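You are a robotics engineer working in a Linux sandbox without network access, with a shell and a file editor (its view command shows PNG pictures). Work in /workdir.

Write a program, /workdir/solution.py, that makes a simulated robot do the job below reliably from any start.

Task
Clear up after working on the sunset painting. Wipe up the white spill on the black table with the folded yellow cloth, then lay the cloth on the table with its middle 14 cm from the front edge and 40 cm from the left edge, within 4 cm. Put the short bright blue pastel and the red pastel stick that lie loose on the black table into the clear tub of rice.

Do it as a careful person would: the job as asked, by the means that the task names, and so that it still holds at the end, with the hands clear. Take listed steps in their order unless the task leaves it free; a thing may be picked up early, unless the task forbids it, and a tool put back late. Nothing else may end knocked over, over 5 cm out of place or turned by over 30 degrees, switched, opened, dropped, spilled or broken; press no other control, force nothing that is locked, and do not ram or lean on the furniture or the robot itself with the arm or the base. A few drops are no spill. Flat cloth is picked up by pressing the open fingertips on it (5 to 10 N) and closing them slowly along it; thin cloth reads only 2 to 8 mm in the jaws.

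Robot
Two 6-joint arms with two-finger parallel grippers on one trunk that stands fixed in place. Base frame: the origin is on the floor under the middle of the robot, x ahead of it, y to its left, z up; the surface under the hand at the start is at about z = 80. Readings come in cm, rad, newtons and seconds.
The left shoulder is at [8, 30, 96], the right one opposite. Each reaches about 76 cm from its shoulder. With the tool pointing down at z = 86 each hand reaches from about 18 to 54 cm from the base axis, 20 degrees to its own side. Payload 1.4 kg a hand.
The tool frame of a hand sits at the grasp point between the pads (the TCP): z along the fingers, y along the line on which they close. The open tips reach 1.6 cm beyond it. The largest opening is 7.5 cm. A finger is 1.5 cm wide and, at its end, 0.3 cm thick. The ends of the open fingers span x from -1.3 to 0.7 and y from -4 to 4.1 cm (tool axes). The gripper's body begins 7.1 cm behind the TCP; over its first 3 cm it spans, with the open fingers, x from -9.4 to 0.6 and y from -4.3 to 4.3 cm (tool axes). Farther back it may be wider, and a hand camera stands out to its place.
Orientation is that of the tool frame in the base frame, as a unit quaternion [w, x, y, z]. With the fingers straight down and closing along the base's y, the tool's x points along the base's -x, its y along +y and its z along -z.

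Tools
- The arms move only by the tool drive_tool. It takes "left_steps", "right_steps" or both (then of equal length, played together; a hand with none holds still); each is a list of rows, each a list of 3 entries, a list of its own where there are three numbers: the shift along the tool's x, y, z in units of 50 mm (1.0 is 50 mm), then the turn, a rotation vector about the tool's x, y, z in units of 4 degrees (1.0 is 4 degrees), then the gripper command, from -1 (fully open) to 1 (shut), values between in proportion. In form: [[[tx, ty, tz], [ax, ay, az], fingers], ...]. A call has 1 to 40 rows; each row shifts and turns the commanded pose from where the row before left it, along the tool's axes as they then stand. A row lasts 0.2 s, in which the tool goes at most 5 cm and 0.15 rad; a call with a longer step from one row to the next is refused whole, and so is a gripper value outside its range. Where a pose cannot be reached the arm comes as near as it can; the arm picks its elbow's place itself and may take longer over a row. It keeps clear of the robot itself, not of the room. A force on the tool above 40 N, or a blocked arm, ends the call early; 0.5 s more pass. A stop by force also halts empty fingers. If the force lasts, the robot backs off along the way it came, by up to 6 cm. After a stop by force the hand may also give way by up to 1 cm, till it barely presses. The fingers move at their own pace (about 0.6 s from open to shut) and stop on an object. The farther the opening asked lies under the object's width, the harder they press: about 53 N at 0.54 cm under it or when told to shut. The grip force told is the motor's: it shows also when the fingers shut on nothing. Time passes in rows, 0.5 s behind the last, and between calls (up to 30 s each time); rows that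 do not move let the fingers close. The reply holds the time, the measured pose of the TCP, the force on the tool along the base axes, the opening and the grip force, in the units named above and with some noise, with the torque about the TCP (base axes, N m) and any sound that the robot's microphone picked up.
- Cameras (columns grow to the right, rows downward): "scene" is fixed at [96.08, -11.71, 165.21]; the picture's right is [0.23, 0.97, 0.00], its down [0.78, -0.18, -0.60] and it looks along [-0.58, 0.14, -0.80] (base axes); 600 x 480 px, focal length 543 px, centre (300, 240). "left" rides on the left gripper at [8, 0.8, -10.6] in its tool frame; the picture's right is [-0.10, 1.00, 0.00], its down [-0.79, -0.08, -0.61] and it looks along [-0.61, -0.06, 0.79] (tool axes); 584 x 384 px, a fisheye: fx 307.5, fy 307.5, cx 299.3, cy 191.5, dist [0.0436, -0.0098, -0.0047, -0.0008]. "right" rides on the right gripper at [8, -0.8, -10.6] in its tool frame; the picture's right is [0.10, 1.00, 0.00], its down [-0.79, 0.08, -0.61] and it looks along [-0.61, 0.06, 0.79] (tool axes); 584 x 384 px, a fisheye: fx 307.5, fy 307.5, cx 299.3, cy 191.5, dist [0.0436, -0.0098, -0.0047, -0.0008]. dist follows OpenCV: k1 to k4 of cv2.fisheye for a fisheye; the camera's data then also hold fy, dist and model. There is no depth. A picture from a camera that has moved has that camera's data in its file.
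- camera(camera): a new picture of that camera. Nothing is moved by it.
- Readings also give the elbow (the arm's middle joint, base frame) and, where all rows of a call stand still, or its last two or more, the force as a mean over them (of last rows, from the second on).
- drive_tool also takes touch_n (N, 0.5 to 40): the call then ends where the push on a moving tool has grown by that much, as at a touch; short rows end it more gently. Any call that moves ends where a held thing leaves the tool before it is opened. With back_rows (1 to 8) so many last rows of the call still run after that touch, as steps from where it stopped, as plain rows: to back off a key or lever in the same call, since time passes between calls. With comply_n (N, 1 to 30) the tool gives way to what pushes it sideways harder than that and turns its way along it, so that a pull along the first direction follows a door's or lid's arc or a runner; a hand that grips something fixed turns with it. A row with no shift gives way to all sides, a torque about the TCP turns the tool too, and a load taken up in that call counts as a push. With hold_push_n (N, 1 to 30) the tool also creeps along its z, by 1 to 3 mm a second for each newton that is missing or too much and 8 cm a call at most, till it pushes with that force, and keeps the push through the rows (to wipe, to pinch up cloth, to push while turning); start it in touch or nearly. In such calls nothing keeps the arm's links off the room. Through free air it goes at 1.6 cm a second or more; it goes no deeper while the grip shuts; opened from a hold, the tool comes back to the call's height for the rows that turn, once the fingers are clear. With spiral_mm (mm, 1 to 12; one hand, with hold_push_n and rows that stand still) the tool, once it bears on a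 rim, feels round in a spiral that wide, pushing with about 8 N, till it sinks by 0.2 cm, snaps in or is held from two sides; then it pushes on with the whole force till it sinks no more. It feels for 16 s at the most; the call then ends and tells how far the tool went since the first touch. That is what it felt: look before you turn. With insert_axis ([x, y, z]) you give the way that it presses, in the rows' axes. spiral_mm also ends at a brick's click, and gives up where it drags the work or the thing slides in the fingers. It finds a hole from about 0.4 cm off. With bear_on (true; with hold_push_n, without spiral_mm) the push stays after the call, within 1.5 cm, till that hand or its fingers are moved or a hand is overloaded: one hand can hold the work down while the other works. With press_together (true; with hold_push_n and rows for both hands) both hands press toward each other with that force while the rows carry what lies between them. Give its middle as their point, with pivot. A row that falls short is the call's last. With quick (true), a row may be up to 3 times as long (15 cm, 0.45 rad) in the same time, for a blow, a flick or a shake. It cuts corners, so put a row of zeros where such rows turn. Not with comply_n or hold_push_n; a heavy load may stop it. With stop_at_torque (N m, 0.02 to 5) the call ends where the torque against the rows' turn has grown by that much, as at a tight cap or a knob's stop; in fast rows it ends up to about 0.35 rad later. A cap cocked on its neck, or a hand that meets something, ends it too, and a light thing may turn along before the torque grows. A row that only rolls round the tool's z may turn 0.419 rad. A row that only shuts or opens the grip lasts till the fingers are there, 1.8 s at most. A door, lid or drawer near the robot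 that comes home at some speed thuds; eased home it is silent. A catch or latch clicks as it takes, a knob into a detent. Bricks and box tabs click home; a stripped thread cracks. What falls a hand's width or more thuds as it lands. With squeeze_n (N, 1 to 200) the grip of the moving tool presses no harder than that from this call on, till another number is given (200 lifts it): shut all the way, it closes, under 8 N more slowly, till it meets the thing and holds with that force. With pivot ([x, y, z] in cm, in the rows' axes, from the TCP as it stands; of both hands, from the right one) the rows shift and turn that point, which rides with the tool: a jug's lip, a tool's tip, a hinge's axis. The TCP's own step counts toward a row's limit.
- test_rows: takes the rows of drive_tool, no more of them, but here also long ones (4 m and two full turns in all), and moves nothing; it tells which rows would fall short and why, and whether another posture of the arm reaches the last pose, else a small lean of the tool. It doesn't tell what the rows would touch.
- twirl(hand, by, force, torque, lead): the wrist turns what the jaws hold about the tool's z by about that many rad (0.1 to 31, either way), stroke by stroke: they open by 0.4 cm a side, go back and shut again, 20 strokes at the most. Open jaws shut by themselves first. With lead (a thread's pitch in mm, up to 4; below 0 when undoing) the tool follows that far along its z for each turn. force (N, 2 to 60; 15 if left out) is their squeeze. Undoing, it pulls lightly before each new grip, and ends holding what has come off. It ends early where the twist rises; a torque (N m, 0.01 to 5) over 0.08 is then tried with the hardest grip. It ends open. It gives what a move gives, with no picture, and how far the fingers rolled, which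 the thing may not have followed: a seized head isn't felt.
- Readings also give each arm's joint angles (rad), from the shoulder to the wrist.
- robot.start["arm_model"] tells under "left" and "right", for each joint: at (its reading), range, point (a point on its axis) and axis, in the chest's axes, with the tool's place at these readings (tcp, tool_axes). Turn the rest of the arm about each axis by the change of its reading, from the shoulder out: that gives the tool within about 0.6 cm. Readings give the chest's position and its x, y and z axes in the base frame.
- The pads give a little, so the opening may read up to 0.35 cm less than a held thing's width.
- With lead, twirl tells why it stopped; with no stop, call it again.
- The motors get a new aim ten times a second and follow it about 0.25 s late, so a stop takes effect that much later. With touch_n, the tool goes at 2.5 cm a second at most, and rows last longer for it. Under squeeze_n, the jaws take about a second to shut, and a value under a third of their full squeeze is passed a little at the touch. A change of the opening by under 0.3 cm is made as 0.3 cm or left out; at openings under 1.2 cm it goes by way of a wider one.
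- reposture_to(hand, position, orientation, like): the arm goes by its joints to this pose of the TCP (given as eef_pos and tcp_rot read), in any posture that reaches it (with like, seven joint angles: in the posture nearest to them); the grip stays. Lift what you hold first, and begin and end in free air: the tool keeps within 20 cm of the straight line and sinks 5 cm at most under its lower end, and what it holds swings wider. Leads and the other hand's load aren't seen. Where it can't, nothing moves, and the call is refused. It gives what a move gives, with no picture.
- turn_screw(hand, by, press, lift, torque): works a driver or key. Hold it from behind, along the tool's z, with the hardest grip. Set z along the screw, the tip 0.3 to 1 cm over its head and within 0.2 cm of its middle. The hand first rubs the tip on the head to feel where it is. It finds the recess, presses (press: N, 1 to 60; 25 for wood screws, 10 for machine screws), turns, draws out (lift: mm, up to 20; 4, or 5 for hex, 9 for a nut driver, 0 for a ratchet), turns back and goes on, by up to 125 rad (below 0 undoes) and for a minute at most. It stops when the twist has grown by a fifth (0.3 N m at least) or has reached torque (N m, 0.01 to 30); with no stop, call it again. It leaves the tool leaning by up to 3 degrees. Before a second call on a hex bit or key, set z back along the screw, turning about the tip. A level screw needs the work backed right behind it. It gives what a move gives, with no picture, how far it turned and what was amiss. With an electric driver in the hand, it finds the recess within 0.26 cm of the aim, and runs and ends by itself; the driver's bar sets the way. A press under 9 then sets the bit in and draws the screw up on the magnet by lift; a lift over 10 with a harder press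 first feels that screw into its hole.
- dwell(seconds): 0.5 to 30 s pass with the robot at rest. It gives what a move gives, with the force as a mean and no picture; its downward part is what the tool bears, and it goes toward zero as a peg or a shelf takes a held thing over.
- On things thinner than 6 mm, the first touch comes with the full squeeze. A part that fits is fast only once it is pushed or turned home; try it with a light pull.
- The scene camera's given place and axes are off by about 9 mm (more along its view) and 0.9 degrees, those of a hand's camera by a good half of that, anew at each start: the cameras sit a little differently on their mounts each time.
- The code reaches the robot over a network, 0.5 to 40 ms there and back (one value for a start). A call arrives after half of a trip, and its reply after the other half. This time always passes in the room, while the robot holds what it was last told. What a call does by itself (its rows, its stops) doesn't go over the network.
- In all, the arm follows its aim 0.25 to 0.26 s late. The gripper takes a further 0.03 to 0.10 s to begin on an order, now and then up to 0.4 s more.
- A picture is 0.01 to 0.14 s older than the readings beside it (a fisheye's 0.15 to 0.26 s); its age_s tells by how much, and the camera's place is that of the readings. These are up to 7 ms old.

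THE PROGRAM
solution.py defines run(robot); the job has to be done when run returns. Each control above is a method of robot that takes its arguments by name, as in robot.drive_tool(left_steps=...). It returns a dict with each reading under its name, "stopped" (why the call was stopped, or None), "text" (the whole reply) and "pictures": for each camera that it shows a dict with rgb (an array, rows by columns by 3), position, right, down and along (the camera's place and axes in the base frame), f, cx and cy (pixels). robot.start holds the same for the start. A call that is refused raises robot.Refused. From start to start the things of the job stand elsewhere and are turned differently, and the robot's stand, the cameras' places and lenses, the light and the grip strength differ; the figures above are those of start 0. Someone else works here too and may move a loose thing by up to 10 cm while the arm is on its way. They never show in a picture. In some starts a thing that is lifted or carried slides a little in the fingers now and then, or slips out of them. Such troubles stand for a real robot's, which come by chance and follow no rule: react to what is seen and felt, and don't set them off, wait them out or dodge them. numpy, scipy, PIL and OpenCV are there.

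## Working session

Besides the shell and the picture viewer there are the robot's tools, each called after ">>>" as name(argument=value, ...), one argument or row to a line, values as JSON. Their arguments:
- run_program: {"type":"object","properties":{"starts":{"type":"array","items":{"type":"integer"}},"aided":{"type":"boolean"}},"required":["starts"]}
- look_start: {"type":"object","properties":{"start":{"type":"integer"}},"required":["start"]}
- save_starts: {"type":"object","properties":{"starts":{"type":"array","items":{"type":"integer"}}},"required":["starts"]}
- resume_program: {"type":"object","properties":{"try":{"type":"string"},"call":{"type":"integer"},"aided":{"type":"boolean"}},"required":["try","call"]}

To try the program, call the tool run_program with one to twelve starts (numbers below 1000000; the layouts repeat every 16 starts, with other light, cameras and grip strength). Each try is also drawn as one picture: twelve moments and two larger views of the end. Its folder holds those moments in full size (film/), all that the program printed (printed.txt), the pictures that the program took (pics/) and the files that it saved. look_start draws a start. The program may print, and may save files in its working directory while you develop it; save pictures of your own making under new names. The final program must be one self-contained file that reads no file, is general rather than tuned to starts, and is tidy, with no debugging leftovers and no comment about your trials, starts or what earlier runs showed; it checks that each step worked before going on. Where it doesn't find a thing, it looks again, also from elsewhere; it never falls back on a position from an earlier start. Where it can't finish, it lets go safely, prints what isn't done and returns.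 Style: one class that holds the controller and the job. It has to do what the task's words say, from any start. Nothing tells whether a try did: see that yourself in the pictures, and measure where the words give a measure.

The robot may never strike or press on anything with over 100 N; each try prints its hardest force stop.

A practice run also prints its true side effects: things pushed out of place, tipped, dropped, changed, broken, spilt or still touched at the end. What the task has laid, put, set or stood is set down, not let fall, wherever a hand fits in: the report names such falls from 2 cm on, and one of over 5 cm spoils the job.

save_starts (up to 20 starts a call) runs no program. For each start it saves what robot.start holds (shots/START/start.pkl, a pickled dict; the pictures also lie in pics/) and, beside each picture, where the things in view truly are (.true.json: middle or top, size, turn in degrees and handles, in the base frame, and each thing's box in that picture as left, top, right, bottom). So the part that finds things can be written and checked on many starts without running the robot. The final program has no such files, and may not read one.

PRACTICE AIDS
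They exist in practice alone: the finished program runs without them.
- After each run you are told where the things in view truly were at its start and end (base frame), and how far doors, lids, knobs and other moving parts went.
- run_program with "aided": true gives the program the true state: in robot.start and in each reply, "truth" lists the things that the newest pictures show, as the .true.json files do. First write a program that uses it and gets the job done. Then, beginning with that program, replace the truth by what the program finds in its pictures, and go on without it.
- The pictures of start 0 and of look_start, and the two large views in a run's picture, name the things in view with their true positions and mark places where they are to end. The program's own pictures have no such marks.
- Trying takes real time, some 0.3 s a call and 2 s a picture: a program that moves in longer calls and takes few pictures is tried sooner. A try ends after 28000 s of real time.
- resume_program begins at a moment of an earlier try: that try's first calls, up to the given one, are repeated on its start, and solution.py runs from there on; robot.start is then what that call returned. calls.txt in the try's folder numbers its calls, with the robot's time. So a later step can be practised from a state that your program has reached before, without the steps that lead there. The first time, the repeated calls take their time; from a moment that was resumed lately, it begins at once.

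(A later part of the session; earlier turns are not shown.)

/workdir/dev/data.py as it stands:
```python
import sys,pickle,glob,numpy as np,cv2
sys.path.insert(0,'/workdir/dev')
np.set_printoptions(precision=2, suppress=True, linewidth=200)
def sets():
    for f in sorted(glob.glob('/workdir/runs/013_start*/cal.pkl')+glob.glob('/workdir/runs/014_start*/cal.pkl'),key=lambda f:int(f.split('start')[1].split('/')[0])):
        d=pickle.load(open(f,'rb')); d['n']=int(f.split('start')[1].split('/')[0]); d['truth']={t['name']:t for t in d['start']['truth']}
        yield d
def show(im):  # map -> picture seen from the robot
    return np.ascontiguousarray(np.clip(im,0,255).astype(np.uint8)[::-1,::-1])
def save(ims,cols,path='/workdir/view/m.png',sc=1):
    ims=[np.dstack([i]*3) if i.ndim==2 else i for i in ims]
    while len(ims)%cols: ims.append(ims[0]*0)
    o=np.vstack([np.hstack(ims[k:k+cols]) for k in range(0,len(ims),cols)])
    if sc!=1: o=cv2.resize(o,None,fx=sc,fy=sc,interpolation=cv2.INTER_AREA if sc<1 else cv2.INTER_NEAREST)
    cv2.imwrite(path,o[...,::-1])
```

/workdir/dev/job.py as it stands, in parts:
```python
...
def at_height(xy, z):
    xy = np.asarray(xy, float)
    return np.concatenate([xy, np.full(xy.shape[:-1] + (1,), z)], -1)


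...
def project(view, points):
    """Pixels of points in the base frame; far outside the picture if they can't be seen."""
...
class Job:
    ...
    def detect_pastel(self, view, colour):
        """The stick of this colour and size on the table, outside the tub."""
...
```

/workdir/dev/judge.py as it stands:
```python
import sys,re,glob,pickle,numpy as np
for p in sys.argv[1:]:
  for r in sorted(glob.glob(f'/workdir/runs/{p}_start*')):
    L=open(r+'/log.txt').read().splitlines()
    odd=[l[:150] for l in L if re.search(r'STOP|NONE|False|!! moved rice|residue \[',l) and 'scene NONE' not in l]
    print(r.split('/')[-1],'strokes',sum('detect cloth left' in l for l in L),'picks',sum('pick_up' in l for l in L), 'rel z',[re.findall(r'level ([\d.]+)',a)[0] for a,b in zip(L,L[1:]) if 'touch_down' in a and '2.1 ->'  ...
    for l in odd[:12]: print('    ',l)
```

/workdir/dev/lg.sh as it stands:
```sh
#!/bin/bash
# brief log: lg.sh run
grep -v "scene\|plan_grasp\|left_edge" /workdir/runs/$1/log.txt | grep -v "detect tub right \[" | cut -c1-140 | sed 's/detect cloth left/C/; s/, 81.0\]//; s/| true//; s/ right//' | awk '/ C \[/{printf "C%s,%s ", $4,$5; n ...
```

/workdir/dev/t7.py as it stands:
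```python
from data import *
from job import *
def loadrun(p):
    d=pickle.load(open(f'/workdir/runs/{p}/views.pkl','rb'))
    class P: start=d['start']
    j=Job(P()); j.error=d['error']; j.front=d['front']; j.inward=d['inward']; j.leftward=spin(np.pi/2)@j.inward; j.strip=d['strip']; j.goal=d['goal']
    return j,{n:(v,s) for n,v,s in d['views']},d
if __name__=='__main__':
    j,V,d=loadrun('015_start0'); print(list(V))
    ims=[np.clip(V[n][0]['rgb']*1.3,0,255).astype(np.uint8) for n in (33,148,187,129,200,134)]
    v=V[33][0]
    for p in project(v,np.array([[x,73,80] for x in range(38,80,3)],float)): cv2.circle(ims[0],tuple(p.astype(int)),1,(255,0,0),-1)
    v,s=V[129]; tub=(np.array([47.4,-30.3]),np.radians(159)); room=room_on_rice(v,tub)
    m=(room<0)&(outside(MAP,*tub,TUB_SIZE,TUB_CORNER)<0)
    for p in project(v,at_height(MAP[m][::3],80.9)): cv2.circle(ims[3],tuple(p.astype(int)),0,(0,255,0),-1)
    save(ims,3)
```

>>> run_program(
  starts=[12,15,16,18,21,25,38,41,55,67,77,94],
  aided=true,
)

```text
start 12: the program ran to its end; ended at 279 s after 178 calls; force stops 0; side effects: none; picture: runs/018_start12/film.png
truly, at the start (base frame, cm): folded cleaning cloth middle [49.4, 29.7, 81.0], turned -21.0 degrees; work table top [81.5, 4.6, 80.0], turned -90.0 degrees; cobalt pastel middle [41.4, -13.1, 80.6], turned 136.0 degrees; rice tub middle [47.8, -35.6, 82.6], turned -27.0 degrees; scarlet pastel middle [49.4, -11.8, 80.6], turned 128.0 degrees; pink pastel middle [44.2, -33.4, 80.9], turned -32.0 degrees; lavender pastel middle [42.0, -35.4, 80.8], turned -18.0 degrees; yellow pastel middle [43.8, -35.4, 80.9], turned -66.0 degrees; pale green pastel middle [42.2, -36.5, 80.9], turned -15.0 degrees; mauve pastel middle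 [46.9, -30.8, 80.9], turned -74.0 degrees; terracotta pastel middle [40.7, -37.5, 80.9], turned -17.0 degrees; peach pastel middle [48.6, -29.9, 80.9], turned -63.0 degrees; orange pastel middle [46.6, -36.4, 80.9], turned 175.0 degrees; red pastel middle [45.3, -38.1, 80.9], turned -43.0 degrees; tangerine pastel middle [49.5, -31.9, 80.8], turned -64.0 degrees; brown pastel middle [44.3, -39.3, 81.1], turned -45.0 degrees
truly, at the end (base frame, cm): folded cleaning cloth middle [52.4, 33.8, 81.0], turned -30.0 degrees; work table top [81.5, 4.6, 80.0], turned -90.0 degrees; cobalt pastel middle [42.8, -30.0, 81.5], turned 121.0 degrees; rice tub middle [47.8, -35.6, 82.6], turned -27.0 degrees; scarlet pastel middle [48.6, -33.3, 81.5], turned -179.0 degrees; terracotta pastel middle [40.7, -37.5, 80.9], turned -17.0 degrees; pale green pastel middle [42.2, -36.5, 80.9], turned -15.0 degrees; lavender pastel middle [41.9, -35.4, 80.8], turned -18.0 degrees; yellow pastel middle [43.8, -35.4, 80.9], turned -64.0 degrees; brown pastel middle [44.3, -39.3, 81.1], turned -45.0 degrees; pink pastel middle [44.1, -33.4, 80.9], turned -38.0 degrees; red pastel middle [45.3, -38.1, 80.9], turned -43.0 degrees; orange pastel middle [46.6, -36.5, 80.9], turned 174.0 degrees; vermilion pastel middle [47.3, -38.5, 80.9], turned -46.0 degrees; mauve pastel middle [46.9, -30.5, 80.9], turned -72.0 degrees; violet pastel middle [50.2, -38.1, 80.8], turned -73.0 degrees
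The spill is wiped up, the cloth lies at its place and both pastels are in the tub.

start 15: the program ran to its end; ended at 292 s after 181 calls; force stops 0; side effects: none; picture: runs/018_start15/film.png
truly, at the start (base frame, cm): folded cleaning cloth middle [47.5, 29.1, 81.0], turned -145.0 degrees; work table top [81.5, 4.6, 80.0], turned -90.0 degrees; cobalt pastel middle [45.0, -7.3, 80.6], turned -37.0 degrees; rice tub middle [49.3, -37.0, 82.6], turned -110.0 degrees; scarlet pastel middle [56.6, -20.8, 80.6], turned -47.0 degrees; brown pastel middle [45.2, -34.0, 81.1], turned -127.0 degrees; terracotta pastel middle [46.5, -30.2, 80.9], turned -100.0 degrees; pale green pastel middle [47.7, -31.6, 80.9], turned -97.0 degrees; red pastel middle [46.5, -34.8, 80.9], turned -125.0 degrees; lavender pastel middle [48.8, -31.2, 80.8], turned -100.0 degrees; vermilion pastel middle [46.3, -36.9, 80.9], turned -129.0 degrees; yellow pastel middle [49.0, -33.0, 80.9], turned -148.0 degrees; orange pastel middle [48.4, -35.9, 80.9], turned 93.0 degrees; pink pastel middle [51.0, -33.2, 80.9], turned -115.0 degrees; violet pastel middle [47.2, -39.7, 80.8], turned -155.0 degrees; deep violet pastel middle [45.2, -41.6, 81.0], turned 140.0 degrees
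truly, at the end (base frame, cm): folded cleaning cloth middle [53.8, 31.5, 81.0], turned -150.0 degrees; work table top [81.5, 4.6, 80.0], turned -90.0 degrees; cobalt pastel middle [51.1, -35.9, 81.5], turned 86.0 degrees; rice tub middle [49.3, -37.0, 82.6], turned -110.0 degrees; scarlet pastel middle [54.1, -33.0, 81.9], turned 72.0 degrees; black pastel middle [44.5, -43.9, 81.0], turned -160.0 degrees; deep violet pastel middle [45.2, -41.6, 81.0], turned 140.0 degrees; brown pastel middle [45.2, -34.0, 81.1], turned -127.0 degrees; vermilion pastel middle [46.3, -36.9, 80.9], turned -129.0 degrees; violet pastel middle [47.2, -39.7, 80.8], turned -155.0 degrees; aubergine pastel middle [47.5, -42.8, 80.9], turned -158.0 degrees; terracotta pastel middle [46.5, -30.2, 80.9], turned -100.0 degrees; pale green pastel middle [47.7, -31.6, 80.9], turned -97.0 degrees; navy pastel middle [49.0, -43.9, 80.9], turned -163.0 degrees; yellow pastel middle [49.0, -33.0, 80.9], turned -148.0 degrees; slate grey pastel middle [50.0, -39.4, 81.1], turned -102.0 degrees
The spill is wiped up, the cloth lies at its place and both pastels are in the tub.

start 16: the program ran to its end; ended at 304 s after 190 calls; force stops 0; side effects: none; picture: runs/018_start16/film.png
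truly, at the start (base frame, cm): folded cleaning cloth middle [48.8, 29.3, 81.0], turned -176.0 degrees; work table top [81.5, 4.6, 80.0], turned -90.0 degrees; cobalt pastel middle [40.7, -12.4, 80.6], turned -100.0 degrees; rice tub middle [47.4, -30.0, 82.6], turned -21.0 degrees; scarlet pastel middle [53.5, -11.7, 80.6], turned 172.0 degrees; lavender pastel middle [41.6, -30.3, 80.8], turned -12.0 degrees; terracotta pastel middle [40.5, -32.6, 80.9], turned -12.0 degrees; pale green pastel middle [42.0, -31.4, 80.9], turned -9.0 degrees; yellow pastel middle [43.4, -30.2, 80.9], turned -60.0 degrees; pink pastel middle [43.6, -28.1, 80.9], turned -27.0 degrees; brown pastel middle [44.3, -34.0, 81.1], turned -39.0 degrees; red pastel middle [45.1, -32.7, 80.9], turned -37.0 degrees; orange pastel middle [46.3, -30.9, 80.9], turned -179.0 degrees; vermilion pastel middle [47.2, -33.0, 80.9], turned -41.0 degrees; mauve pastel middle [46.0, -25.3, 80.9], turned -68.0 degrees; slate grey pastel middle [49.8, -29.4, 81.1], turned -14.0 degrees
truly, at the end (base frame, cm): folded cleaning cloth middle [52.6, 33.8, 81.0], turned -175.0 degrees; work table top [81.5, 4.6, 80.0], turned -90.0 degrees; cobalt pastel middle [42.6, -24.3, 81.7], turned 107.0 degrees; rice tub middle [47.3, -30.0, 82.6], turned -22.0 degrees; scarlet pastel middle [47.1, -27.8, 81.5], turned -175.0 degrees; terracotta pastel middle [40.4, -32.6, 80.9], turned -12.0 degrees; pale green pastel middle [41.9, -31.4, 80.9], turned -8.0 degrees; lavender pastel middle [41.4, -30.4, 80.8], turned -13.0 degrees; brown pastel middle [44.2, -34.1, 81.1], turned -39.0 degrees; yellow pastel middle [43.2, -30.2, 80.9], turned -58.0 degrees; red pastel middle [45.0, -32.8, 80.9], turned -37.0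 degrees; pink pastel middle [43.4, -28.3, 80.9], turned -35.0 degrees; orange pastel middle [46.2, -31.0, 80.9], turned 180.0 degrees; vermilion pastel middle [47.1, -33.0, 80.9], turned -41.0 degrees; mauve pastel middle [45.9, -25.2, 80.9], turned -66.0 degrees; violet pastel middle [50.0, -32.3, 80.8], turned -67.0 degrees
The spill is wiped up, the cloth lies at its place and both pastels are in the tub.

start 18: the program ran to its end; ended at 377 s after 247 calls; force stops 0; side effects: none; picture: runs/018_start18/film.png
truly, at the start (base frame, cm): folded cleaning cloth middle [46.9, 18.6, 81.0], turned 46.0 degrees; work table top [81.5, -0.4, 80.0], turned -90.0 degrees; cobalt pastel middle [47.8, -3.3, 80.6], turned 85.0 degrees; rice tub middle [48.4, -40.3, 82.6], turned 73.0 degrees; scarlet pastel middle [54.3, -15.2, 80.6], turned -29.0 degrees; indigo pastel middle [45.6, -35.3, 81.0], turned 23.0 degrees; navy pastel middle [48.4, -33.4, 80.9], turned 19.0 degrees; tangerine pastel middle [44.5, -39.2, 80.8], turned 36.0 degrees; peach pastel middle [42.7, -40.5, 80.9], turned 37.0 degrees; aubergine pastel middle [49.9, -34.4, 80.9], turned 24.0 degrees; slate grey pastel middle [47.6, -38.0, 81.1], turned 81.0 degrees; mauve pastel middle [43.8, -42.1, 80.9], turned 26.0 degrees; violet pastel middle [50.4, -37.5, 80.8], turned 27.0 degrees; black pastel middle [52.8, -33.2, 81.0], turned 23.0 degrees; deep violet pastel middle [52.3, -35.5, 81.0], turned -37.0 degrees; orange pastel middle [49.4, -41.3, 80.9], turned -85.0 degrees
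truly, at the end (base frame, cm): folded cleaning cloth middle [53.0, 27.1, 81.0], turned 45.0 degrees; work table top [81.5, -0.4, 80.0], turned -90.0 degrees; cobalt pastel middle [44.0, -44.9, 81.5], turned 14.0 degrees; rice tub middle [48.4, -40.3, 82.6], turned 73.0 degrees; scarlet pastel middle [46.8, -40.5, 81.8], turned -69.0 degrees; peach pastel middle [42.7, -40.5, 80.9], turned 37.0 degrees; mauve pastel middle [43.8, -42.0, 80.9], turned 26.0 degrees; tangerine pastel middle [44.4, -39.2, 80.8], turned 37.0 degrees; indigo pastel middle [45.6, -35.3, 81.0], turned 23.0 degrees; pink pastel middle [46.8, -44.2, 80.9], turned 68.0 degrees; slate grey pastel middle [47.7, -37.8, 81.2], turned 82.0 degrees; navy pastel middle [48.4, -33.4, 80.9], turned 19.0 degrees; yellow pastel middle [48.9, -44.3, 80.9], turned 34.0 degrees; orange pastel middle [49.4, -41.3, 80.9], turned -84.0 degrees; aubergine pastel middle [49.9, -34.4, 80.9], turned 24.0 degrees; lavender pastel middle [49.2, -46.1, 80.8], turned 82.0 degrees
The spill is wiped up, the cloth lies at its place and both pastels are in the tub.

start 21: the program ran to its end; ended at 365 s after 239 calls; force stops 0; side effects: none; picture: runs/018_start21/film.png
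truly, at the start (base frame, cm): folded cleaning cloth middle [48.1, 36.8, 81.0], turned 100.0 degrees; work table top [81.5, 9.6, 80.0], turned -90.0 degrees; cobalt pastel middle [49.2, -2.6, 80.6], turned 105.0 degrees; rice tub middle [46.9, -25.7, 82.6], turned -163.0 degrees; scarlet pastel middle [54.0, -11.3, 80.6], turned -23.0 degrees; navy pastel middle [41.2, -29.6, 80.9], turned 144.0 degrees; aubergine pastel middle [41.2, -27.7, 80.9], turned 149.0 degrees; black pastel middle [38.6, -26.0, 81.0], turned 147.0 degrees; indigo pastel middle [44.3, -30.8, 81.0], turned 147.0 degrees; deep violet pastel middle [40.7, -25.2, 81.0], turned 87.0 degrees; violet pastel middle [43.4, -25.6, 80.8], turned 152.0 degrees; slate grey pastel middle [45.4, -27.7, 81.1], turned -155.0 degrees; vermilion pastel middle [45.2, -23.2, 80.9], turned 178.0 degrees; tangerine pastel middle [48.3, -29.6, 80.8], turned 161.0 degrees; orange pastel middle [47.2, -24.3, 80.9], turned 40.0 degrees; peach pastel middle [50.3, -30.3, 80.9], turned 161.0 degrees
truly, at the end (base frame, cm): folded cleaning cloth middle [51.9, 37.7, 81.0], turned 129.0 degrees; work table top [81.5, 9.6, 80.0], turned -90.0 degrees; cobalt pastel middle [53.6, -26.6, 81.5], turned 109.0 degrees; rice tub middle [46.9, -25.7, 82.6], turned -163.0 degrees; scarlet pastel middle [50.0, -26.6, 81.7], turned 16.0 degrees; slate grey pastel middle [40.6, -31.4, 81.8], turned 123.0 degrees; navy pastel middle [41.3, -29.6, 80.9], turned 144.0 degrees; black pastel middle [38.6, -26.0, 81.0], turned 147.0 degrees; aubergine pastel middle [41.2, -27.7, 80.9], turned 149.0 degrees; indigo pastel middle [44.3, -30.8, 81.0], turned 148.0 degrees; deep violet pastel middle [40.7, -25.2, 81.0], turned 87.0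 degrees; violet pastel middle [43.4, -25.6, 80.8], turned 152.0 degrees; tangerine pastel middle [48.3, -29.6, 80.8], turned 160.0 degrees; vermilion pastel middle [45.2, -23.3, 80.9], turned 178.0 degrees; peach pastel middle [50.3, -30.3, 80.9], turned 161.0 degrees; orange pastel middle [47.2, -24.3, 80.9], turned 40.0 degrees
The spill is wiped up, the cloth lies at its place and both pastels are in the tub.

start 25: the program ran to its end; ended at 365 s after 231 calls; force stops 0; side effects: none; picture: runs/018_start25/film.png
truly, at the start (base frame, cm): folded cleaning cloth middle [52.2, 24.3, 81.0], turned -22.0 degrees; work table top [81.5, -0.4, 80.0], turned -90.0 degrees; cobalt pastel middle [39.0, -17.6, 80.6], turned -85.0 degrees; rice tub middle [49.8, -42.1, 82.6], turned -157.0 degrees; scarlet pastel middle [55.7, -12.3, 80.6], turned 26.0 degrees; brown pastel middle [49.2, -37.0, 81.1], turned -174.0 degrees; vermilion pastel middle [47.9, -39.8, 80.9], turned -176.0 degrees; deep violet pastel middle [43.6, -42.3, 81.0], turned 93.0 degrees; red pastel middle [49.5, -38.6, 80.9], turned -172.0 degrees; black pastel middle [41.5, -43.3, 81.0], turned 153.0 degrees; violet pastel middle [46.3, -42.4, 80.8], turned 157.0 degrees; terracotta pastel middle [52.9, -35.4, 80.9], turned -147.0 degrees; orange pastel middle [49.9, -40.7, 80.9], turned 46.0 degrees; pale green pastel middle [52.6, -37.2, 80.9], turned -144.0 degrees; aubergine pastel middle [44.3, -44.7, 80.9], turned 154.0 degrees; yellow pastel middle [52.5, -39.2, 80.9], turned 165.0 degrees
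truly, at the end (base frame, cm): folded cleaning cloth middle [52.4, 27.2, 81.0], turned -30.0 degrees; work table top [81.5, -0.4, 80.0], turned -90.0 degrees; cobalt pastel middle [56.8, -41.6, 81.5], turned 127.0 degrees; rice tub middle [49.8, -42.1, 82.6], turned -157.0 degrees; scarlet pastel middle [51.5, -42.5, 81.8], turned -1.0 degrees; black pastel middle [41.5, -43.3, 81.0], turned 153.0 degrees; deep violet pastel middle [43.6, -42.3, 81.0], turned 93.0 degrees; aubergine pastel middle [44.4, -44.7, 80.9], turned 154.0 degrees; navy pastel middle [44.6, -46.6, 80.9], turned 150.0 degrees; violet pastel middle [46.3, -42.4, 80.8], turned 158.0 degrees; vermilion pastel middle [47.9, -39.8, 80.9], turned -176.0 degrees; slate grey pastel middle [48.6, -44.3, 81.1], turned -149.0 degrees; brown pastel middle [49.2, -37.0, 81.1], turned -174.0 degrees; indigo pastel middle [47.8, -47.4, 81.0], turned 153.0 degrees; red pastel middle [49.5, -38.6, 80.9], turned -172.0 degrees; orange pastel middle [49.9, -40.7, 80.9], turned 46.0 degrees
The spill is wiped up, the cloth lies at its place and both pastels are in the tub.

start 38: the program ran to its end; ended at 294 s after 189 calls; force stops 0; side effects: none; picture: runs/018_start38/film.png
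truly, at the start (base frame, cm): folded cleaning cloth middle [48.5, 29.5, 81.0], turned -64.0 degrees; work table top [81.5, -0.4, 80.0], turned -90.0 degrees; cobalt pastel middle [39.5, -10.9, 80.6], turned -5.0 degrees; rice tub middle [52.6, -39.6, 82.6], turned 117.0 degrees; scarlet pastel middle [60.7, -24.2, 80.6], turned 172.0 degrees; navy pastel middle [47.8, -34.7, 80.9], turned 64.0 degrees; aubergine pastel middle [49.6, -34.3, 80.9], turned 68.0 degrees; indigo pastel middle [47.1, -37.9, 81.0], turned 67.0 degrees; black pastel middle [50.9, -31.4, 81.0], turned 67.0 degrees; deep violet pastel middle [52.0, -33.4, 81.0], turned 7.0 degrees; slate grey pastel middle [50.4, -38.5, 81.1], turned 125.0 degrees; violet pastel middle [52.1, -36.2, 80.8], turned 71.0 degrees; tangerine pastel middle [49.0, -41.6, 80.8], turned 81.0 degrees; peach pastel middle [48.7, -43.7, 80.9], turned 81.0 degrees; vermilion pastel middle [54.7, -37.5, 80.9], turned 98.0 degrees; orange pastel middle [54.0, -39.7, 80.9], turned -40.0 degrees
truly, at the end (base frame, cm): folded cleaning cloth middle [53.1, 28.2, 81.0], turned -39.0 degrees; work table top [81.5, -0.4, 80.0], turned -90.0 degrees; cobalt pastel middle [51.8, -41.6, 81.6], turned -31.0 degrees; rice tub middle [52.6, -39.6, 82.6], turned 117.0 degrees; scarlet pastel middle [51.5, -35.6, 81.7], turned -164.0 degrees; indigo pastel middle [47.1, -37.9, 81.0], turned 67.0 degrees; navy pastel middle [47.8, -34.7, 80.9], turned 64.0 degrees; peach pastel middle [48.6, -43.7, 80.9], turned 81.0 degrees; tangerine pastel middle [49.0, -41.6, 80.8], turned 81.0 degrees; aubergine pastel middle [49.5, -34.3, 80.9], turned 68.0 degrees; slate grey pastel middle [50.4, -38.5, 81.1], turned 125.0 degrees; mauve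 pastel middle [50.4, -44.2, 80.9], turned 73.0 degrees; black pastel middle [50.9, -31.4, 81.0], turned 67.0 degrees; deep violet pastel middle [52.0, -33.4, 81.0], turned 7.0 degrees; orange pastel middle [54.1, -39.6, 80.9], turned -41.0 degrees; pink pastel middle [54.2, -43.5, 80.9], turned 112.0 degrees
The spill is wiped up, the cloth lies at its place and both pastels are in the tub.

start 41: the program ran to its end; ended at 338 s after 217 calls; force stops 0; side effects: none; picture: runs/018_start41/film.png
truly, at the start (base frame, cm): folded cleaning cloth middle [52.2, 24.3, 81.0], turned -22.0 degrees; work table top [81.5, -0.4, 80.0], turned -90.0 degrees; cobalt pastel middle [39.0, -17.6, 80.6], turned -85.0 degrees; rice tub middle [49.8, -42.1, 82.6], turned -157.0 degrees; scarlet pastel middle [55.7, -12.3, 80.6], turned 26.0 degrees; brown pastel middle [49.2, -37.0, 81.1], turned -174.0 degrees; vermilion pastel middle [47.9, -39.8, 80.9], turned -176.0 degrees; deep violet pastel middle [43.6, -42.3, 81.0], turned 93.0 degrees; red pastel middle [49.5, -38.6, 80.9], turned -172.0 degrees; black pastel middle [41.5, -43.3, 81.0], turned 153.0 degrees; violet pastel middle [46.3, -42.4, 80.8], turned 157.0 degrees; terracotta pastel middle [52.9, -35.4, 80.9], turned -147.0 degrees; orange pastel middle [49.9, -40.7, 80.9], turned 46.0 degrees; pale green pastel middle [52.6, -37.2, 80.9], turned -144.0 degrees; aubergine pastel middle [44.3, -44.7, 80.9], turned 154.0 degrees; yellow pastel middle [52.5, -39.2, 80.9], turned 165.0 degrees
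truly, at the end (base frame, cm): folded cleaning cloth middle [52.8, 27.8, 81.0], turned -25.0 degrees; work table top [81.5, -0.4, 80.0], turned -90.0 degrees; cobalt pastel middle [56.7, -41.4, 81.5], turned 48.0 degrees; rice tub middle [49.8, -42.1, 82.6], turned -157.0 degrees; scarlet pastel middle [51.6, -42.5, 81.8], turned -6.0 degrees; black pastel middle [41.5, -43.3, 81.0], turned 153.0 degrees; deep violet pastel middle [43.6, -42.3, 81.0], turned 93.0 degrees; aubergine pastel middle [44.3, -44.7, 80.9], turned 154.0 degrees; navy pastel middle [44.6, -46.6, 80.9], turned 150.0 degrees; violet pastel middle [46.3, -42.4, 80.8], turned 158.0 degrees; vermilion pastel middle [47.9, -39.8, 80.9], turned -176.0 degrees; slate grey pastel middle [48.4, -44.3, 81.1], turned -152.0 degrees; brown pastel middle [49.2, -37.1, 81.1], turned -174.0 degrees; indigo pastel middle [47.8, -47.4, 81.0], turned 153.0 degrees; red pastel middle [49.5, -38.6, 80.9], turned -172.0 degrees; orange pastel middle [49.9, -40.7, 80.9], turned 46.0 degrees
The spill is wiped up, the cloth lies at its place and both pastels are in the tub.

start 55: the program ran to its end; ended at 331 s after 216 calls; force stops 0; side effects: none; picture: runs/018_start55/film.png
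truly, at the start (base frame, cm): folded cleaning cloth middle [52.9, 17.3, 81.0], turned -179.0 degrees; work table top [81.5, -0.4, 80.0], turned -90.0 degrees; cobalt pastel middle [46.4, -20.2, 80.6], turned -159.0 degrees; rice tub middle [49.1, -35.0, 82.6], turned 173.0 degrees; scarlet pastel middle [57.2, -12.3, 80.6], turned 11.0 degrees; black pastel middle [41.4, -31.8, 81.0], turned 123.0 degrees; deep violet pastel middle [43.7, -32.0, 81.0], turned 63.0 degrees; aubergine pastel middle [43.1, -34.5, 80.9], turned 124.0 degrees; navy pastel middle [42.3, -36.2, 80.9], turned 119.0 degrees; violet pastel middle [46.0, -33.5, 80.8], turned 127.0 degrees; vermilion pastel middle [48.6, -32.1, 80.9], turned 153.0 degrees; slate grey pastel middle [46.9, -36.2, 81.1], turned -180.0 degrees; indigo pastel middle [44.6, -38.6, 81.0], turned 123.0 degrees; orange pastel middle [50.0, -33.8, 80.9], turned 15.0 degrees; red pastel middle [50.7, -31.8, 80.9], turned 157.0 degrees; brown pastel middle [51.1, -30.3, 81.1], turned 155.0 degrees
truly, at the end (base frame, cm): folded cleaning cloth middle [52.9, 28.0, 81.0], turned 169.0 degrees; work table top [81.5, -0.4, 80.0], turned -90.0 degrees; cobalt pastel middle [54.4, -39.5, 81.6], turned -82.0 degrees; rice tub middle [49.1, -35.0, 82.6], turned 173.0 degrees; scarlet pastel middle [47.4, -36.2, 82.5], turned -2.0 degrees; navy pastel middle [42.3, -36.2, 80.9], turned 119.0 degrees; black pastel middle [41.4, -31.8, 81.0], turned 123.0 degrees; aubergine pastel middle [43.1, -34.5, 80.9], turned 124.0 degrees; indigo pastel middle [44.6, -38.6, 81.0], turned 123.0 degrees; deep violet pastel middle [43.7, -32.0, 81.0], turned 63.0 degrees; violet pastel middle [46.0, -33.5, 80.8], turned 127.0 degrees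; slate grey pastel middle [46.9, -36.2, 81.1], turned -180.0 degrees; tangerine pastel middle [48.7, -39.1, 80.8], turned 136.0 degrees; vermilion pastel middle [48.6, -32.1, 80.9], turned 153.0 degrees; peach pastel middle [50.3, -40.6, 80.9], turned 136.0 degrees; orange pastel middle [50.0, -33.8, 80.9], turned 15.0 degrees
The spill is wiped up, the cloth lies at its place and both pastels are in the tub.

start 67: the program ran to its end; ended at 269 s after 168 calls; force stops 0; side effects: none; picture: runs/018_start67/film.png
truly, at the start (base frame, cm): folded cleaning cloth middle [44.6, 27.9, 81.0], turned -110.0 degrees; work table top [76.5, 9.6, 80.0], turned -90.0 degrees; cobalt pastel middle [49.3, -13.2, 80.6], turned 134.0 degrees; rice tub middle [48.6, -28.7, 82.6], turned -79.0 degrees; scarlet pastel middle [56.0, -10.5, 80.6], turned -100.0 degrees; brown pastel middle [43.5, -28.2, 81.1], turned -97.0 degrees; red pastel middle [45.1, -28.2, 80.9], turned -95.0 degrees; vermilion pastel middle [46.0, -30.1, 80.9], turned -99.0 degrees; terracotta pastel middle [42.8, -24.2, 80.9], turned -69.0 degrees; pale green pastel middle [44.5, -24.9, 80.9], turned -67.0 degrees; orange pastel middle [47.2, -28.2, 80.9], turned 123.0 degrees; yellow pastel middle [46.3, -25.4, 80.9], turned -118.0 degrees; lavender pastel middle [45.2, -23.9, 80.8], turned -70.0 degrees; violet pastel middle [48.1, -32.1, 80.8], turned -125.0 degrees; deep violet pastel middle [47.4, -34.8, 81.0], turned 171.0 degrees; pink pastel middle [48.2, -24.5, 80.9], turned -84.0 degrees
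truly, at the end (base frame, cm): folded cleaning cloth middle [48.1, 37.8, 81.0], turned -126.0 degrees; work table top [76.5, 9.6, 80.0], turned -90.0 degrees; cobalt pastel middle [49.8, -26.0, 81.5], turned -148.0 degrees; rice tub middle [48.6, -28.7, 82.6], turned -79.0 degrees; scarlet pastel middle [50.1, -23.2, 81.9], turned -159.0 degrees; brown pastel middle [43.5, -28.2, 81.1], turned -97.0 degrees; deep violet pastel middle [47.4, -34.8, 81.0], turned 171.0 degrees; vermilion pastel middle [46.0, -30.1, 80.9], turned -99.0 degrees; black pastel middle [48.0, -37.0, 81.0], turned -129.0 degrees; red pastel middle [45.1, -28.2, 80.9], turned -95.0 degrees; terracotta pastel middle [42.8, -24.2, 80.9], turned -69.0 degrees; pale green pastel middle [44.5, -24.9, 80.9], turned -66.0 degrees; violet pastel middle [48.1, -32.1, 80.8], turned -125.0 degrees; orange pastel middle [47.1, -28.3, 80.9], turned 123.0 degrees; aubergine pastel middle [50.0, -34.6, 80.9], turned -128.0 degrees; yellow pastel middle [46.2, -25.3, 80.9], turned -113.0 degrees
The spill is wiped up, the cloth lies at its place and both pastels are in the tub.

start 77: the program ran to its end; ended at 327 s after 207 calls; force stops 0; side effects: none; picture: runs/018_start77/film.png
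truly, at the start (base frame, cm): folded cleaning cloth middle [46.5, 18.6, 81.0], turned 22.0 degrees; work table top [76.5, -0.4, 80.0], turned -90.0 degrees; cobalt pastel middle [45.3, -16.3, 80.6], turned -144.0 degrees; rice tub middle [49.5, -37.5, 82.6], turned -101.0 degrees; scarlet pastel middle [40.1, -11.7, 80.6], turned -85.0 degrees; terracotta pastel middle [45.8, -31.2, 80.9], turned -91.0 degrees; brown pastel middle [45.0, -35.2, 81.1], turned -119.0 degrees; pale green pastel middle [47.1, -32.4, 80.9], turned -89.0 degrees; lavender pastel middle [48.1, -31.8, 80.8], turned -92.0 degrees; red pastel middle [46.4, -35.7, 80.9], turned -117.0 degrees; yellow pastel middle [48.6, -33.6, 80.9], turned -140.0 degrees; vermilion pastel middle [46.5, -37.8, 80.9], turned -120.0 degrees; orange pastel middle [48.4, -36.6, 80.9], turned 101.0 degrees; pink pastel middle [50.7, -33.5, 80.9], turned -106.0 degrees; violet pastel middle [47.8, -40.5, 80.8], turned -147.0 degrees; deep violet pastel middle [46.1, -42.7, 81.0], turned 149.0 degrees
truly, at the end (base frame, cm): folded cleaning cloth middle [47.0, 27.6, 81.0], turned 39.0 degrees; work table top [76.5, -0.4, 80.0], turned -90.0 degrees; cobalt pastel middle [50.4, -36.0, 81.5], turned -90.0 degrees; rice tub middle [49.5, -37.5, 82.6], turned -101.0 degrees; scarlet pastel middle [47.7, -41.0, 81.8], turned 151.0 degrees; brown pastel middle [45.0, -35.2, 81.1], turned -119.0 degrees; vermilion pastel middle [46.4, -37.8, 80.9], turned -119.0 degrees; deep violet pastel middle [46.1, -42.7, 81.0], turned 149.0 degrees; black pastel middle [45.8, -45.0, 81.0], turned -151.0 degrees; red pastel middle [46.3, -35.7, 80.9], turned -116.0 degrees; terracotta pastel middle [45.8, -31.2, 80.9],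 turned -91.0 degrees; violet pastel middle [47.8, -40.5, 80.8], turned -147.0 degrees; pale green pastel middle [47.1, -32.4, 80.9], turned -89.0 degrees; orange pastel middle [48.0, -36.6, 80.9], turned 101.0 degrees; aubergine pastel middle [48.6, -43.5, 80.9], turned -150.0 degrees; yellow pastel middle [48.6, -33.6, 80.9], turned -140.0 degrees
The spill is wiped up, the cloth lies at its place and both pastels are in the tub.

start 94: the program ran to its end; ended at 432 s after 267 calls; force stops 0; side effects: none; picture: runs/018_start94/film.png
truly, at the start (base frame, cm): folded cleaning cloth middle [47.8, 25.1, 81.0], turned -146.0 degrees; work table top [76.5, 4.6, 80.0], turned -90.0 degrees; cobalt pastel middle [37.1, -10.3, 80.6], turned -12.0 degrees; rice tub middle [48.8, -40.5, 82.6], turned -89.0 degrees; scarlet pastel middle [48.1, -8.1, 80.6], turned 165.0 degrees; terracotta pastel middle [43.8, -35.1, 80.9], turned -79.0 degrees; pale green pastel middle [45.4, -36.0, 80.9], turned -77.0 degrees; lavender pastel middle [46.3, -35.2, 80.8], turned -80.0 degrees; brown pastel middle [43.9, -39.1, 81.1], turned -107.0 degrees; yellow pastel middle [47.1, -36.8, 80.9], turned -128.0 degrees; red pastel middle [45.4, -39.4, 80.9], turned -105.0 degrees; pink pastel middle [49.1, -36.3, 80.9], turned -94.0 degrees; orange pastel middle [47.5, -39.8, 80.9], turned 113.0 degrees; vermilion pastel middle [46.0, -41.4, 80.9], turned -109.0 degrees; mauve pastel middle [52.6, -37.4, 80.9], turned -136.0 degrees; violet pastel middle [47.7, -43.8, 80.8], turned -135.0 degrees
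truly, at the end (base frame, cm): folded cleaning cloth middle [47.2, 32.8, 81.0], turned -141.0 degrees; work table top [76.5, 4.6, 80.0], turned -90.0 degrees; cobalt pastel middle [50.0, -38.5, 81.6], turned -73.0 degrees; rice tub middle [48.8, -40.5, 82.6], turned -89.0 degrees; scarlet pastel middle [47.2, -44.0, 81.7], turned -150.0 degrees; brown pastel middle [43.9, -39.1, 81.1], turned -107.0 degrees; terracotta pastel middle [43.8, -35.1, 80.9], turned -79.0 degrees; red pastel middle [45.4, -39.4, 80.9], turned -105.0 degrees; pale green pastel middle [45.4, -36.0, 80.9], turned -77.0 degrees; vermilion pastel middle [45.9, -41.4, 80.9], turned -111.0 degrees; lavender pastel middle [46.3, -35.2, 80.8], turned -80.0 degrees; yellow pastel middle [47.1, -36.8, 80.9], turned -128.0 degrees; orange pastel middle [47.4, -39.9, 80.9], turned 113.0 degrees; deep violet pastel middle [46.6, -46.3, 81.0], turned 160.0 degrees; black pastel middle [46.7, -48.6, 81.0], turned -139.0 degrees; pink pastel middle [49.1, -36.3, 80.9], turned -95.0 degrees
Not done: putting away the blue pastel: the blue pastel can't be found.
```

```bash
cd /workdir; python dev/judge.py 018; for n in 21 94; do echo == $n; dev/lg.sh 018_start$n | sed -n '/laying the cloth/,$p' | head -44; done
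```

```text
018_start12 strokes 12 picks 2 rel z ['80.35', '80.29'] OTHERS (7, 'tangerine pastel')
018_start15 strokes 14 picks 2 rel z ['80.49', '81.04'] OTHERS (4, 'mauve pastel')
     45 71s detect cloth left NONE | true ([50.3, 19.9, 81.0], -134.0, 0)
018_start16 strokes 15 picks 2 rel z ['81.15', '80.64'] OTHERS (8, 'pink pastel')
018_start18 strokes 15 picks 4 rel z ['80.05', '80.05', '80.66', '81.09'] OTHERS (1, 'tangerine pastel')
018_start21 strokes 15 picks 3 rel z ['80.05', '80.38', '81.89'] OTHERS (82, 'slate grey pastel')
     230 348s detect tub right NONE | true ([46.9, -25.7, 82.6], -163.0, 0)
018_start25 strokes 16 picks 3 rel z ['80.52', '80.83', '81.58'] OTHERS (1, 'violet pastel')
     179 290s detect tub right NONE | true ([49.8, -42.1, 82.6], -157.0, 0)
018_start38 strokes 14 picks 2 rel z ['81.15', '81.40'] OTHERS (3, 'mauve pastel')
018_start41 strokes 14 picks 3 rel z ['79.93', '80.50'] OTHERS (3, 'slate grey pastel')
018_start55 strokes 15 picks 3 rel z ['80.34', '80.41', '81.54'] OTHERS (2, 'mauve pastel')
018_start67 strokes 12 picks 2 rel z ['81.27'] OTHERS (8, 'pink pastel')
018_start77 strokes 14 picks 3 rel z ['80.42', '80.84', '81.20'] OTHERS (1, 'vermilion pastel')
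018_start94 strokes 18 picks 3 rel z ['80.31', '80.29', '80.63'] OTHERS (2, 'vermilion pastel')
     240 389s detect blue right NONE | true ([50.0, -38.5, 81.6], -74.0, 3)
     244 398s detect blue right NONE | true ([50.0, -38.5, 81.6], -73.0, 3)
     247 406s detect blue left NONE | true ([50.0, -38.5, 81.6], -73.0, 3)
     249 408s detect blue left NONE | true ([50.0, -38.5, 81.6], -73.0, 3)
     251 410s detect blue left NONE | true ([50.0, -38.5, 81.6], -73.0, 3)
     253 412s detect blue left NONE | true ([50.0, -38.5, 81.6], -73.0, 3)
     256 418s detect blue right NONE | true ([50.0, -38.5, 81.6], -73.0, 3)
     258 420s detect blue right NONE | true ([50.0, -38.5, 81.6], -73.0, 3)
     260 422s detect blue right NONE | true ([50.0, -38.5, 81.6], -73.0, 3)
     262 424s detect blue right NONE | true ([50.0, -38.5, 81.6], -73.0, 3)
     263 426s attempt putting away the blue pastel False {'putting away the blue pastel': RuntimeError("the blue pastel can't be found")}
== 21
C[51.9,27.6] C[51.3,36. C[51.3,37.5] 144 233s attempt laying the cloth at its place True {}
149 240s detect blue [47.3 -7.7] 100  ([47.6, -7.6, 80.6], 100.0, 0)
152 245s detect blue [47.4 -7.6] 99  ([47.6, -7.6, 80.6], 100.0, 0)
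161 253s touch_down level 79.75 lowest 78.50 tcp [47.5 -7.8 81.4] F [3.5, 1.7, 4.2]
162 257s grip 0.0 -> 1.35 15.9 ([46.7, -7.7, 80.7], 98.0, 24) ([54.0, -11.3, 80.6], -23.0, 0)
164 259s pick_up blue True ([46.6, -7.8, 82.7], 98.0, 23)
164 259s plan_release blue [ 53.7 -27. ] [111.3  -0.4   1.3]
178 276s touch_down level 80.38 lowest 80.30 tcp [ 54.1 -27.1  82. ] F [-1.8, -0.3, 2.8]
179 278s grip 2.1 -> 2.04 0.0 ([53.7, -26.5, 81.6], 117.0, 39) ([54.0, -11.3, 80.6], -23.0, 0)
183 286s attempt putting away the blue pastel True {} cpu 4.0
187 291s detect red [ 53.9 -11.3] 158  ([54.0, -11.3, 80.6], -23.0, 0)
190 295s detect red [ 54.1 -11.6] 157  ([54.0, -11.3, 80.6], -23.0, 0)
197 302s touch_down level 79.78 lowest 78.50 tcp [ 53.9 -11.2  81.5] F [4.6, 2.3, 3.2]
198 306s grip 0.0 -> 1.35 8.7 ([53.6, -26.6, 81.5], 111.0, 36) ([54.1, -11.2, 80.6], -23.0, 0)
200 308s pick_up red True ([54.4, -11.1, 84.1], -23.0, 1)
200 308s plan_release red [ 48.7 -27. ] [13.7 21.   0.5]
203 313s plan_release red None None cpu 4.4
204 320s grip 0.0 -> 1.35 8.9 ([53.6, -26.6, 81.5], 110.0, 36) ([48.4, -26.7, 89.1], 13.0, 9)
  !! moved slate grey pastel [45.4, -27.7, 81.1] -155.0 -> [45.6, -27.7, 81.3] -154.0
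226 340s touch_down level 81.89 lowest 79.78 tcp [ 48.6 -27.3  83.6] F [-0.5, 0.5, 1.9]
227 342s grip 2.1 -> 2.07 0.1 ([53.6, -26.6, 81.5], 110.0, 36) ([50.0, -26.6, 81.7], 15.0, 11)
230 348s detect tub NONE  ([46.9, -25.7, 82.6], -163.0, 0)
  !! moved slate grey pastel [45.6, -27.7, 81.3] -154.0 -> [40.6, -31.5, 81.8] 126.0
234 356s attempt putting away the red pastel True {} cpu 12.2
C[51.3,37.5] 238 363s attempt laying the cloth at its place True {}
OTHERS (82, 'slate grey pastel')
END {'cloth': ([51.9, 37.7, 129.0, 0), 'tub': ([46.9, -25.7, 82.6], -163.0, 0), 'blue': ([53.6, -26.6, 81.5], 109.0, 36), 'red': ([50
== 94
C[47.1,23.7] C[46.5,31.8] C[46.5,33.6] 161 275s attempt laying the cloth at its place True {}
166 284s detect blue [ 36.8 -10.1] 165  ([37.1, -10.3, 80.6], -12.0, 0)
169 287s detect blue [ 36.9 -10.3] 168  ([37.1, -10.3, 80.6], -12.0, 0)
178 296s touch_down level 79.67 lowest 78.50 tcp [ 36.6 -10.3  81.3] F [0.3, 0.7, 5.4]
179 300s grip 0.0 -> 1.33 13.9 ([37.0, -10.6, 80.6], -12.0, 0) ([49.8, -13.0, 80.6], 160.0, 0)
181 302s pick_up blue True ([39.6, -10.5, 83.7], -12.0, 0)
181 302s plan_release blue [ 49.6 -38.7] [-74.5   0.3   0. ]
192 318s touch_down level 80.29 lowest 80.22 tcp [ 49.5 -38.6  81.9] F [0.7, 0.0, 3.1]
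193 319s grip 2.1 -> 2.15 0.0 ([50.1, -38.5, 81.6], -77.0, 5) ([49.8, -13.0, 80.6], 160.0, 0)
197 326s attempt putting away the blue pastel True {} cpu 4.4
201 332s detect red [ 49.5 -12.8] 161  ([49.8, -13.0, 80.6], 160.0, 0)
204 336s detect red [ 49.7 -12.9] 160  ([49.8, -13.0, 80.6], 160.0, 0)
215 346s touch_down level 79.44 lowest 78.50 tcp [ 49.7 -12.7  81.1] F [3.0, 2.0, 5.3]
216 350s grip 0.0 -> 1.36 12.4 ([50.0, -38.5, 81.6], -73.0, 4) ([49.8, -13.0, 80.6], 162.0, 0)
218 352s pick_up red True ([49.4, -13.2, 82.5], 162.0, 1)
218 352s plan_release red [ 46.9 -44.1] [29.  -0.1 -0.8]
229 368s touch_down level 80.63 lowest 79.99 tcp [ 46.7 -44.2  82.2] F [2.6, -0.8, 3.9]
230 370s grip 2.1 -> 2.06 0.1 ([50.0, -38.5, 81.6], -74.0, 4) ([47.3, -44.1, 81.8], -150.0, 8)
234 376s attempt putting away the red pastel True {} cpu 5.1
240 389s detect blue NONE  ([50.0, -38.5, 81.6], -74.0, 3)
244 398s detect blue NONE  ([50.0, -38.5, 81.6], -73.0, 3)
247 406s detect blue left NONE  ([50.0, -38.5, 81.6], -73.0, 3)
249 408s detect blue left NONE  ([50.0, -38.5, 81.6], -73.0, 3)
251 410s detect blue left NONE  ([50.0, -38.5, 81.6], -73.0, 3)
253 412s detect blue left NONE  ([50.0, -38.5, 81.6], -73.0, 3)
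256 418s detect blue NONE  ([50.0, -38.5, 81.6], -73.0, 3)
258 420s detect blue NONE  ([50.0, -38.5, 81.6], -73.0, 3)
260 422s detect blue NONE  ([50.0, -38.5, 81.6], -73.0, 3)
262 424s detect blue NONE  ([50.0, -38.5, 81.6], -73.0, 3)
263 426s grip left 0.0 -> 0.0 43.0 ([50.0, -38.5, 81.6], -73.0, 3) ([47.2, -44.0, 81.8], -150.0, 4)
263 426s attempt putting away the blue pastel False {'putting away the blue pastel': RuntimeError("the blue pastel can't be found")}
C[46.5,33.3] 266 430s attempt laying the cloth at its place True {'putting away the blue pastel': RuntimeError("the blue pastel can't be found")}
OTHERS (2, 'vermilion pastel')
END {'cloth': ([47.2, 32.8, -141.0, 0), 'tub': ([48.8, -40.5, 82.6], -89.0, 0), 'blue': ([50.0, -38.5, 81.6], -73.0, 2), 'red': ([47.
```

```bash
cd /workdir; grep "detect tub" runs/018_start21/log.txt | cut -c1-100 | tail -7; grep "detect tub" runs/018_start25/log.txt | cut -c1-100 | tail -9; grep "scene" runs/018_start94/log.txt | cut -c1-100 | tail -7; cd dev; cat > t11.py <<'E'
from t7 import *
j,V,d=loadrun('018_start21'); ims=[V[203][0]['rgb'],V[230][0]['rgb']]
j,V,d=loadrun('018_start94'); print([n for n in V if n>225])
v=V[236][0]; im=v['rgb'].copy(); j.seen=dict(V[238][1]); print(j.seen)
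for c in ('blue','red'):
    r=j.detect_pastel(v,c); print(c,r)
    if r: cv2.circle(im,tuple(project(v,at_height(r[1],80.7)).astype(int)),10,(0,255,0),1)
ims.append(np.ascontiguousarray(im[60:444,:584])); 
j,V,d=loadrun('018_start25'); ims.append(V[179][0]['rgb'])
save([np.clip(i*1.2,0,255).astype(np.uint8) for i in ims],2)
E
python t11.py
```

```text
183 286s detect tub right [ 46.8 -26.1] 15 | true ([46.9, -25.7, 82.6], -163.0, 0)
185 288s detect tub right [ 46.5 -25.8] 18 | true ([46.9, -25.7, 82.6], -163.0, 0)
203 313s detect tub right [62.7 24.6] 90 | true ([46.9, -25.7, 82.6], -163.0, 0)
230 348s detect tub right NONE | true ([46.9, -25.7, 82.6], -163.0, 0)
232 353s detect tub scene [ 46.8 -25.8] 18 | true ([46.9, -25.7, 82.6], -163.0, 0)
234 356s detect tub right [ 46.5 -25.8] 18 | true ([46.9, -25.7, 82.6], -163.0, 0)
236 360s detect tub scene [ 46.8 -25.8] 18 | true ([46.9, -25.7, 82.6], -163.0, 0)
39 59s detect tub scene [ 49.8 -42. ] 24 | true ([49.8, -42.1, 82.6], -157.0, 0)
157 256s detect tub right [ 49.8 -42. ] 24 | true ([49.8, -42.1, 82.6], -157.0, 0)
179 290s detect tub right NONE | true ([49.8, -42.1, 82.6], -157.0, 0)
181 293s detect tub right [ 49.8 -42.3] 24 | true ([49.8, -42.1, 82.6], -157.0, 0)
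195 312s detect tub right [ 49.8 -42.3] 24 | true ([49.8, -42.1, 82.6], -157.0, 0)
197 314s detect tub right [ 49.8 -42.3] 24 | true ([49.8, -42.1, 82.6], -157.0, 0)
214 340s detect tub right [ 50.1 -42.3] 24 | true ([49.8, -42.1, 82.6], -157.0, 0)
226 355s detect tub right [ 49.5 -42.3] 24 | true ([49.8, -42.1, 82.6], -157.0, 0)
228 358s detect tub scene [ 49.8 -42. ] 24 | true ([49.8, -42.1, 82.6], -157.0, 0)
39 58s detect tub scene [ 48.6 -40.5] 90 | true ([48.8, -40.5, 82.6], -89.0, 0)
39 58s detect blue scene [ 36.6 -10.2] 171 | true ([37.1, -10.3, 80.6], -12.0, 0)
39 58s detect red scene [47.6 -7.7] 165 | true ([48.1, -8.1, 80.6], 165.0, 0)
236 379s detect tub scene [ 48.6 -40.5] 90 | true ([48.8, -40.5, 82.6], -89.0, 0)
236 379s detect blue scene [63.1 68.7] 91 | true ([50.0, -38.5, 81.6], -74.0, 4)
242 393s detect blue scene [63.1 68.6] 91 | true ([50.0, -38.5, 81.6], -73.0, 3)
263 426s detect red scene NONE | true ([47.2, -44.0, 81.8], -150.0, 4)
[234, 236, 238, 240, 242, 244, 247, 249, 251, 253, 256, 258, 260, 262, 266]
{'cloth': (array([46.5, 33.6]), np.float64(0.6806784082777886)), 'tub': (array([ 48.6, -40.5]), np.float64(1.5707963267948968)), 'spill': (array([49.72,  3.83]), 0.0), 'blue': (array([63.15, 68.72]), np.float64(1.587723303068246))}
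blue (np.float64(-2.848792699085241), array([63.15, 68.72]), np.float64(1.587723303068246))
red None
```

View /workdir/view/m.png

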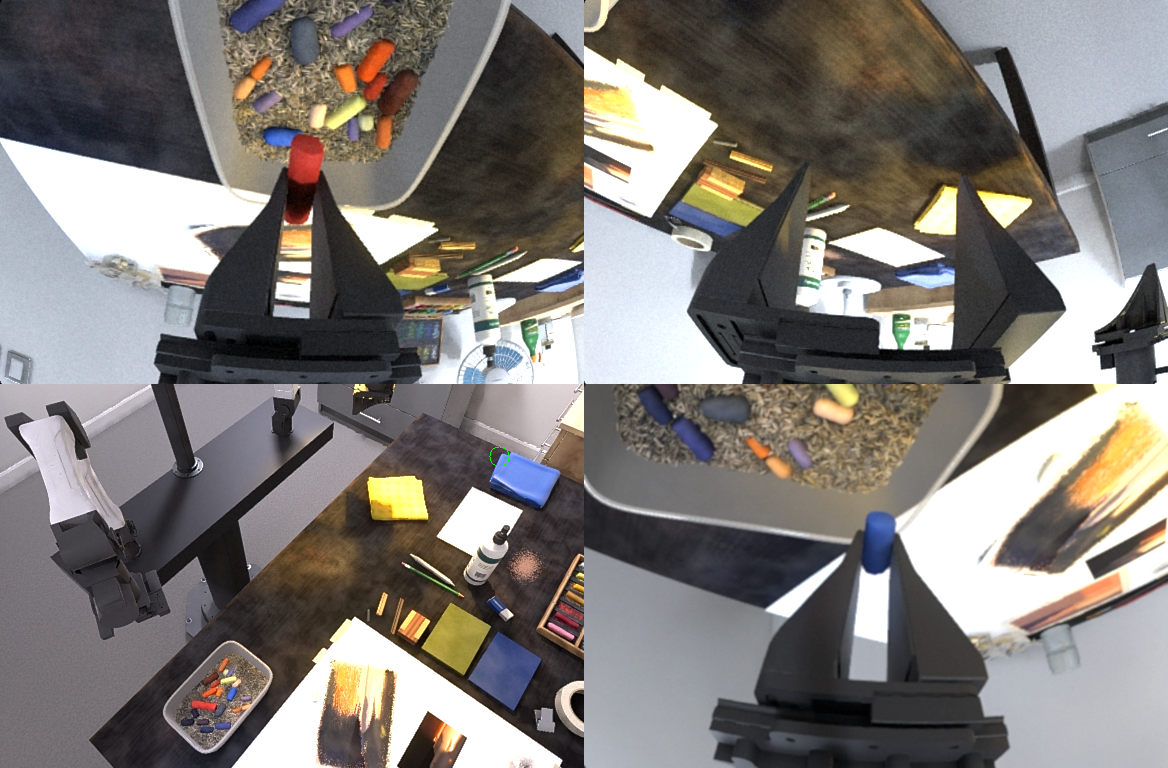

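```bash
cd /workdir; ls runs/018_start21/pics | tail -8; sed -n 222,232p runs/018_start21/calls.txt | cut -c1-200; ls runs/018_start21/film
```

```text
266_scene.json
266_scene.png
268_right.json
268_right.png
270_scene.json
270_scene.png
272_left.json
272_left.png
222 336.8 s drive_tool
223 337.7 s drive_tool
224 338.6 s drive_tool
225 339.5 s drive_tool
226 340.4 s drive_tool
227 342.5 s drive_tool
228 344.4 s drive_tool
229 347.6 s drive_tool
230 347.6 s camera
231 352.6 s drive_tool
232 352.6 s camera
00_0s.png
01_20s.png
02_44s.png
03_71s.png
04_89s.png
05_117s.png
06_144s.png
07_192s.png
08_225s.png
09_280s.png
10_329s.png
11_365s.png
```

```bash
cd /workdir; ls runs/018_start21/pics | grep png | tail -14 | tr '\n' ' '; cd dev; cat > t11.py <<'E'
from t7 import *
j,V,d=loadrun('018_start21')
ims=[V[185][0]['rgb'][:300,120:480],V[234][0]['rgb'][:300,120:480]]
f=cv2.imread('/workdir/runs/018_start21/film/10_329s.png')[...,::-1]; print(f.shape)
p=project(V[236][0],np.array([47,-26,84.])); print(p); u,v=p.astype(int)
ims.append(cv2.resize(np.ascontiguousarray(f[max(v-75,0):v+75,max(u-90,0):u+90]),(360,300)))
save([np.clip(i*1.2,0,255).astype(np.uint8) for i in ims],3)
E
python t11.py
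```

```text
174_right.png 176_right.png 179_right.png 196_right.png 213_right.png 215_right.png 217_right.png 221_right.png 235_right.png 264_right.png 266_scene.png 268_right.png 270_scene.png 272_left.png (400, 640, 3)
[141.48 175.34]
```

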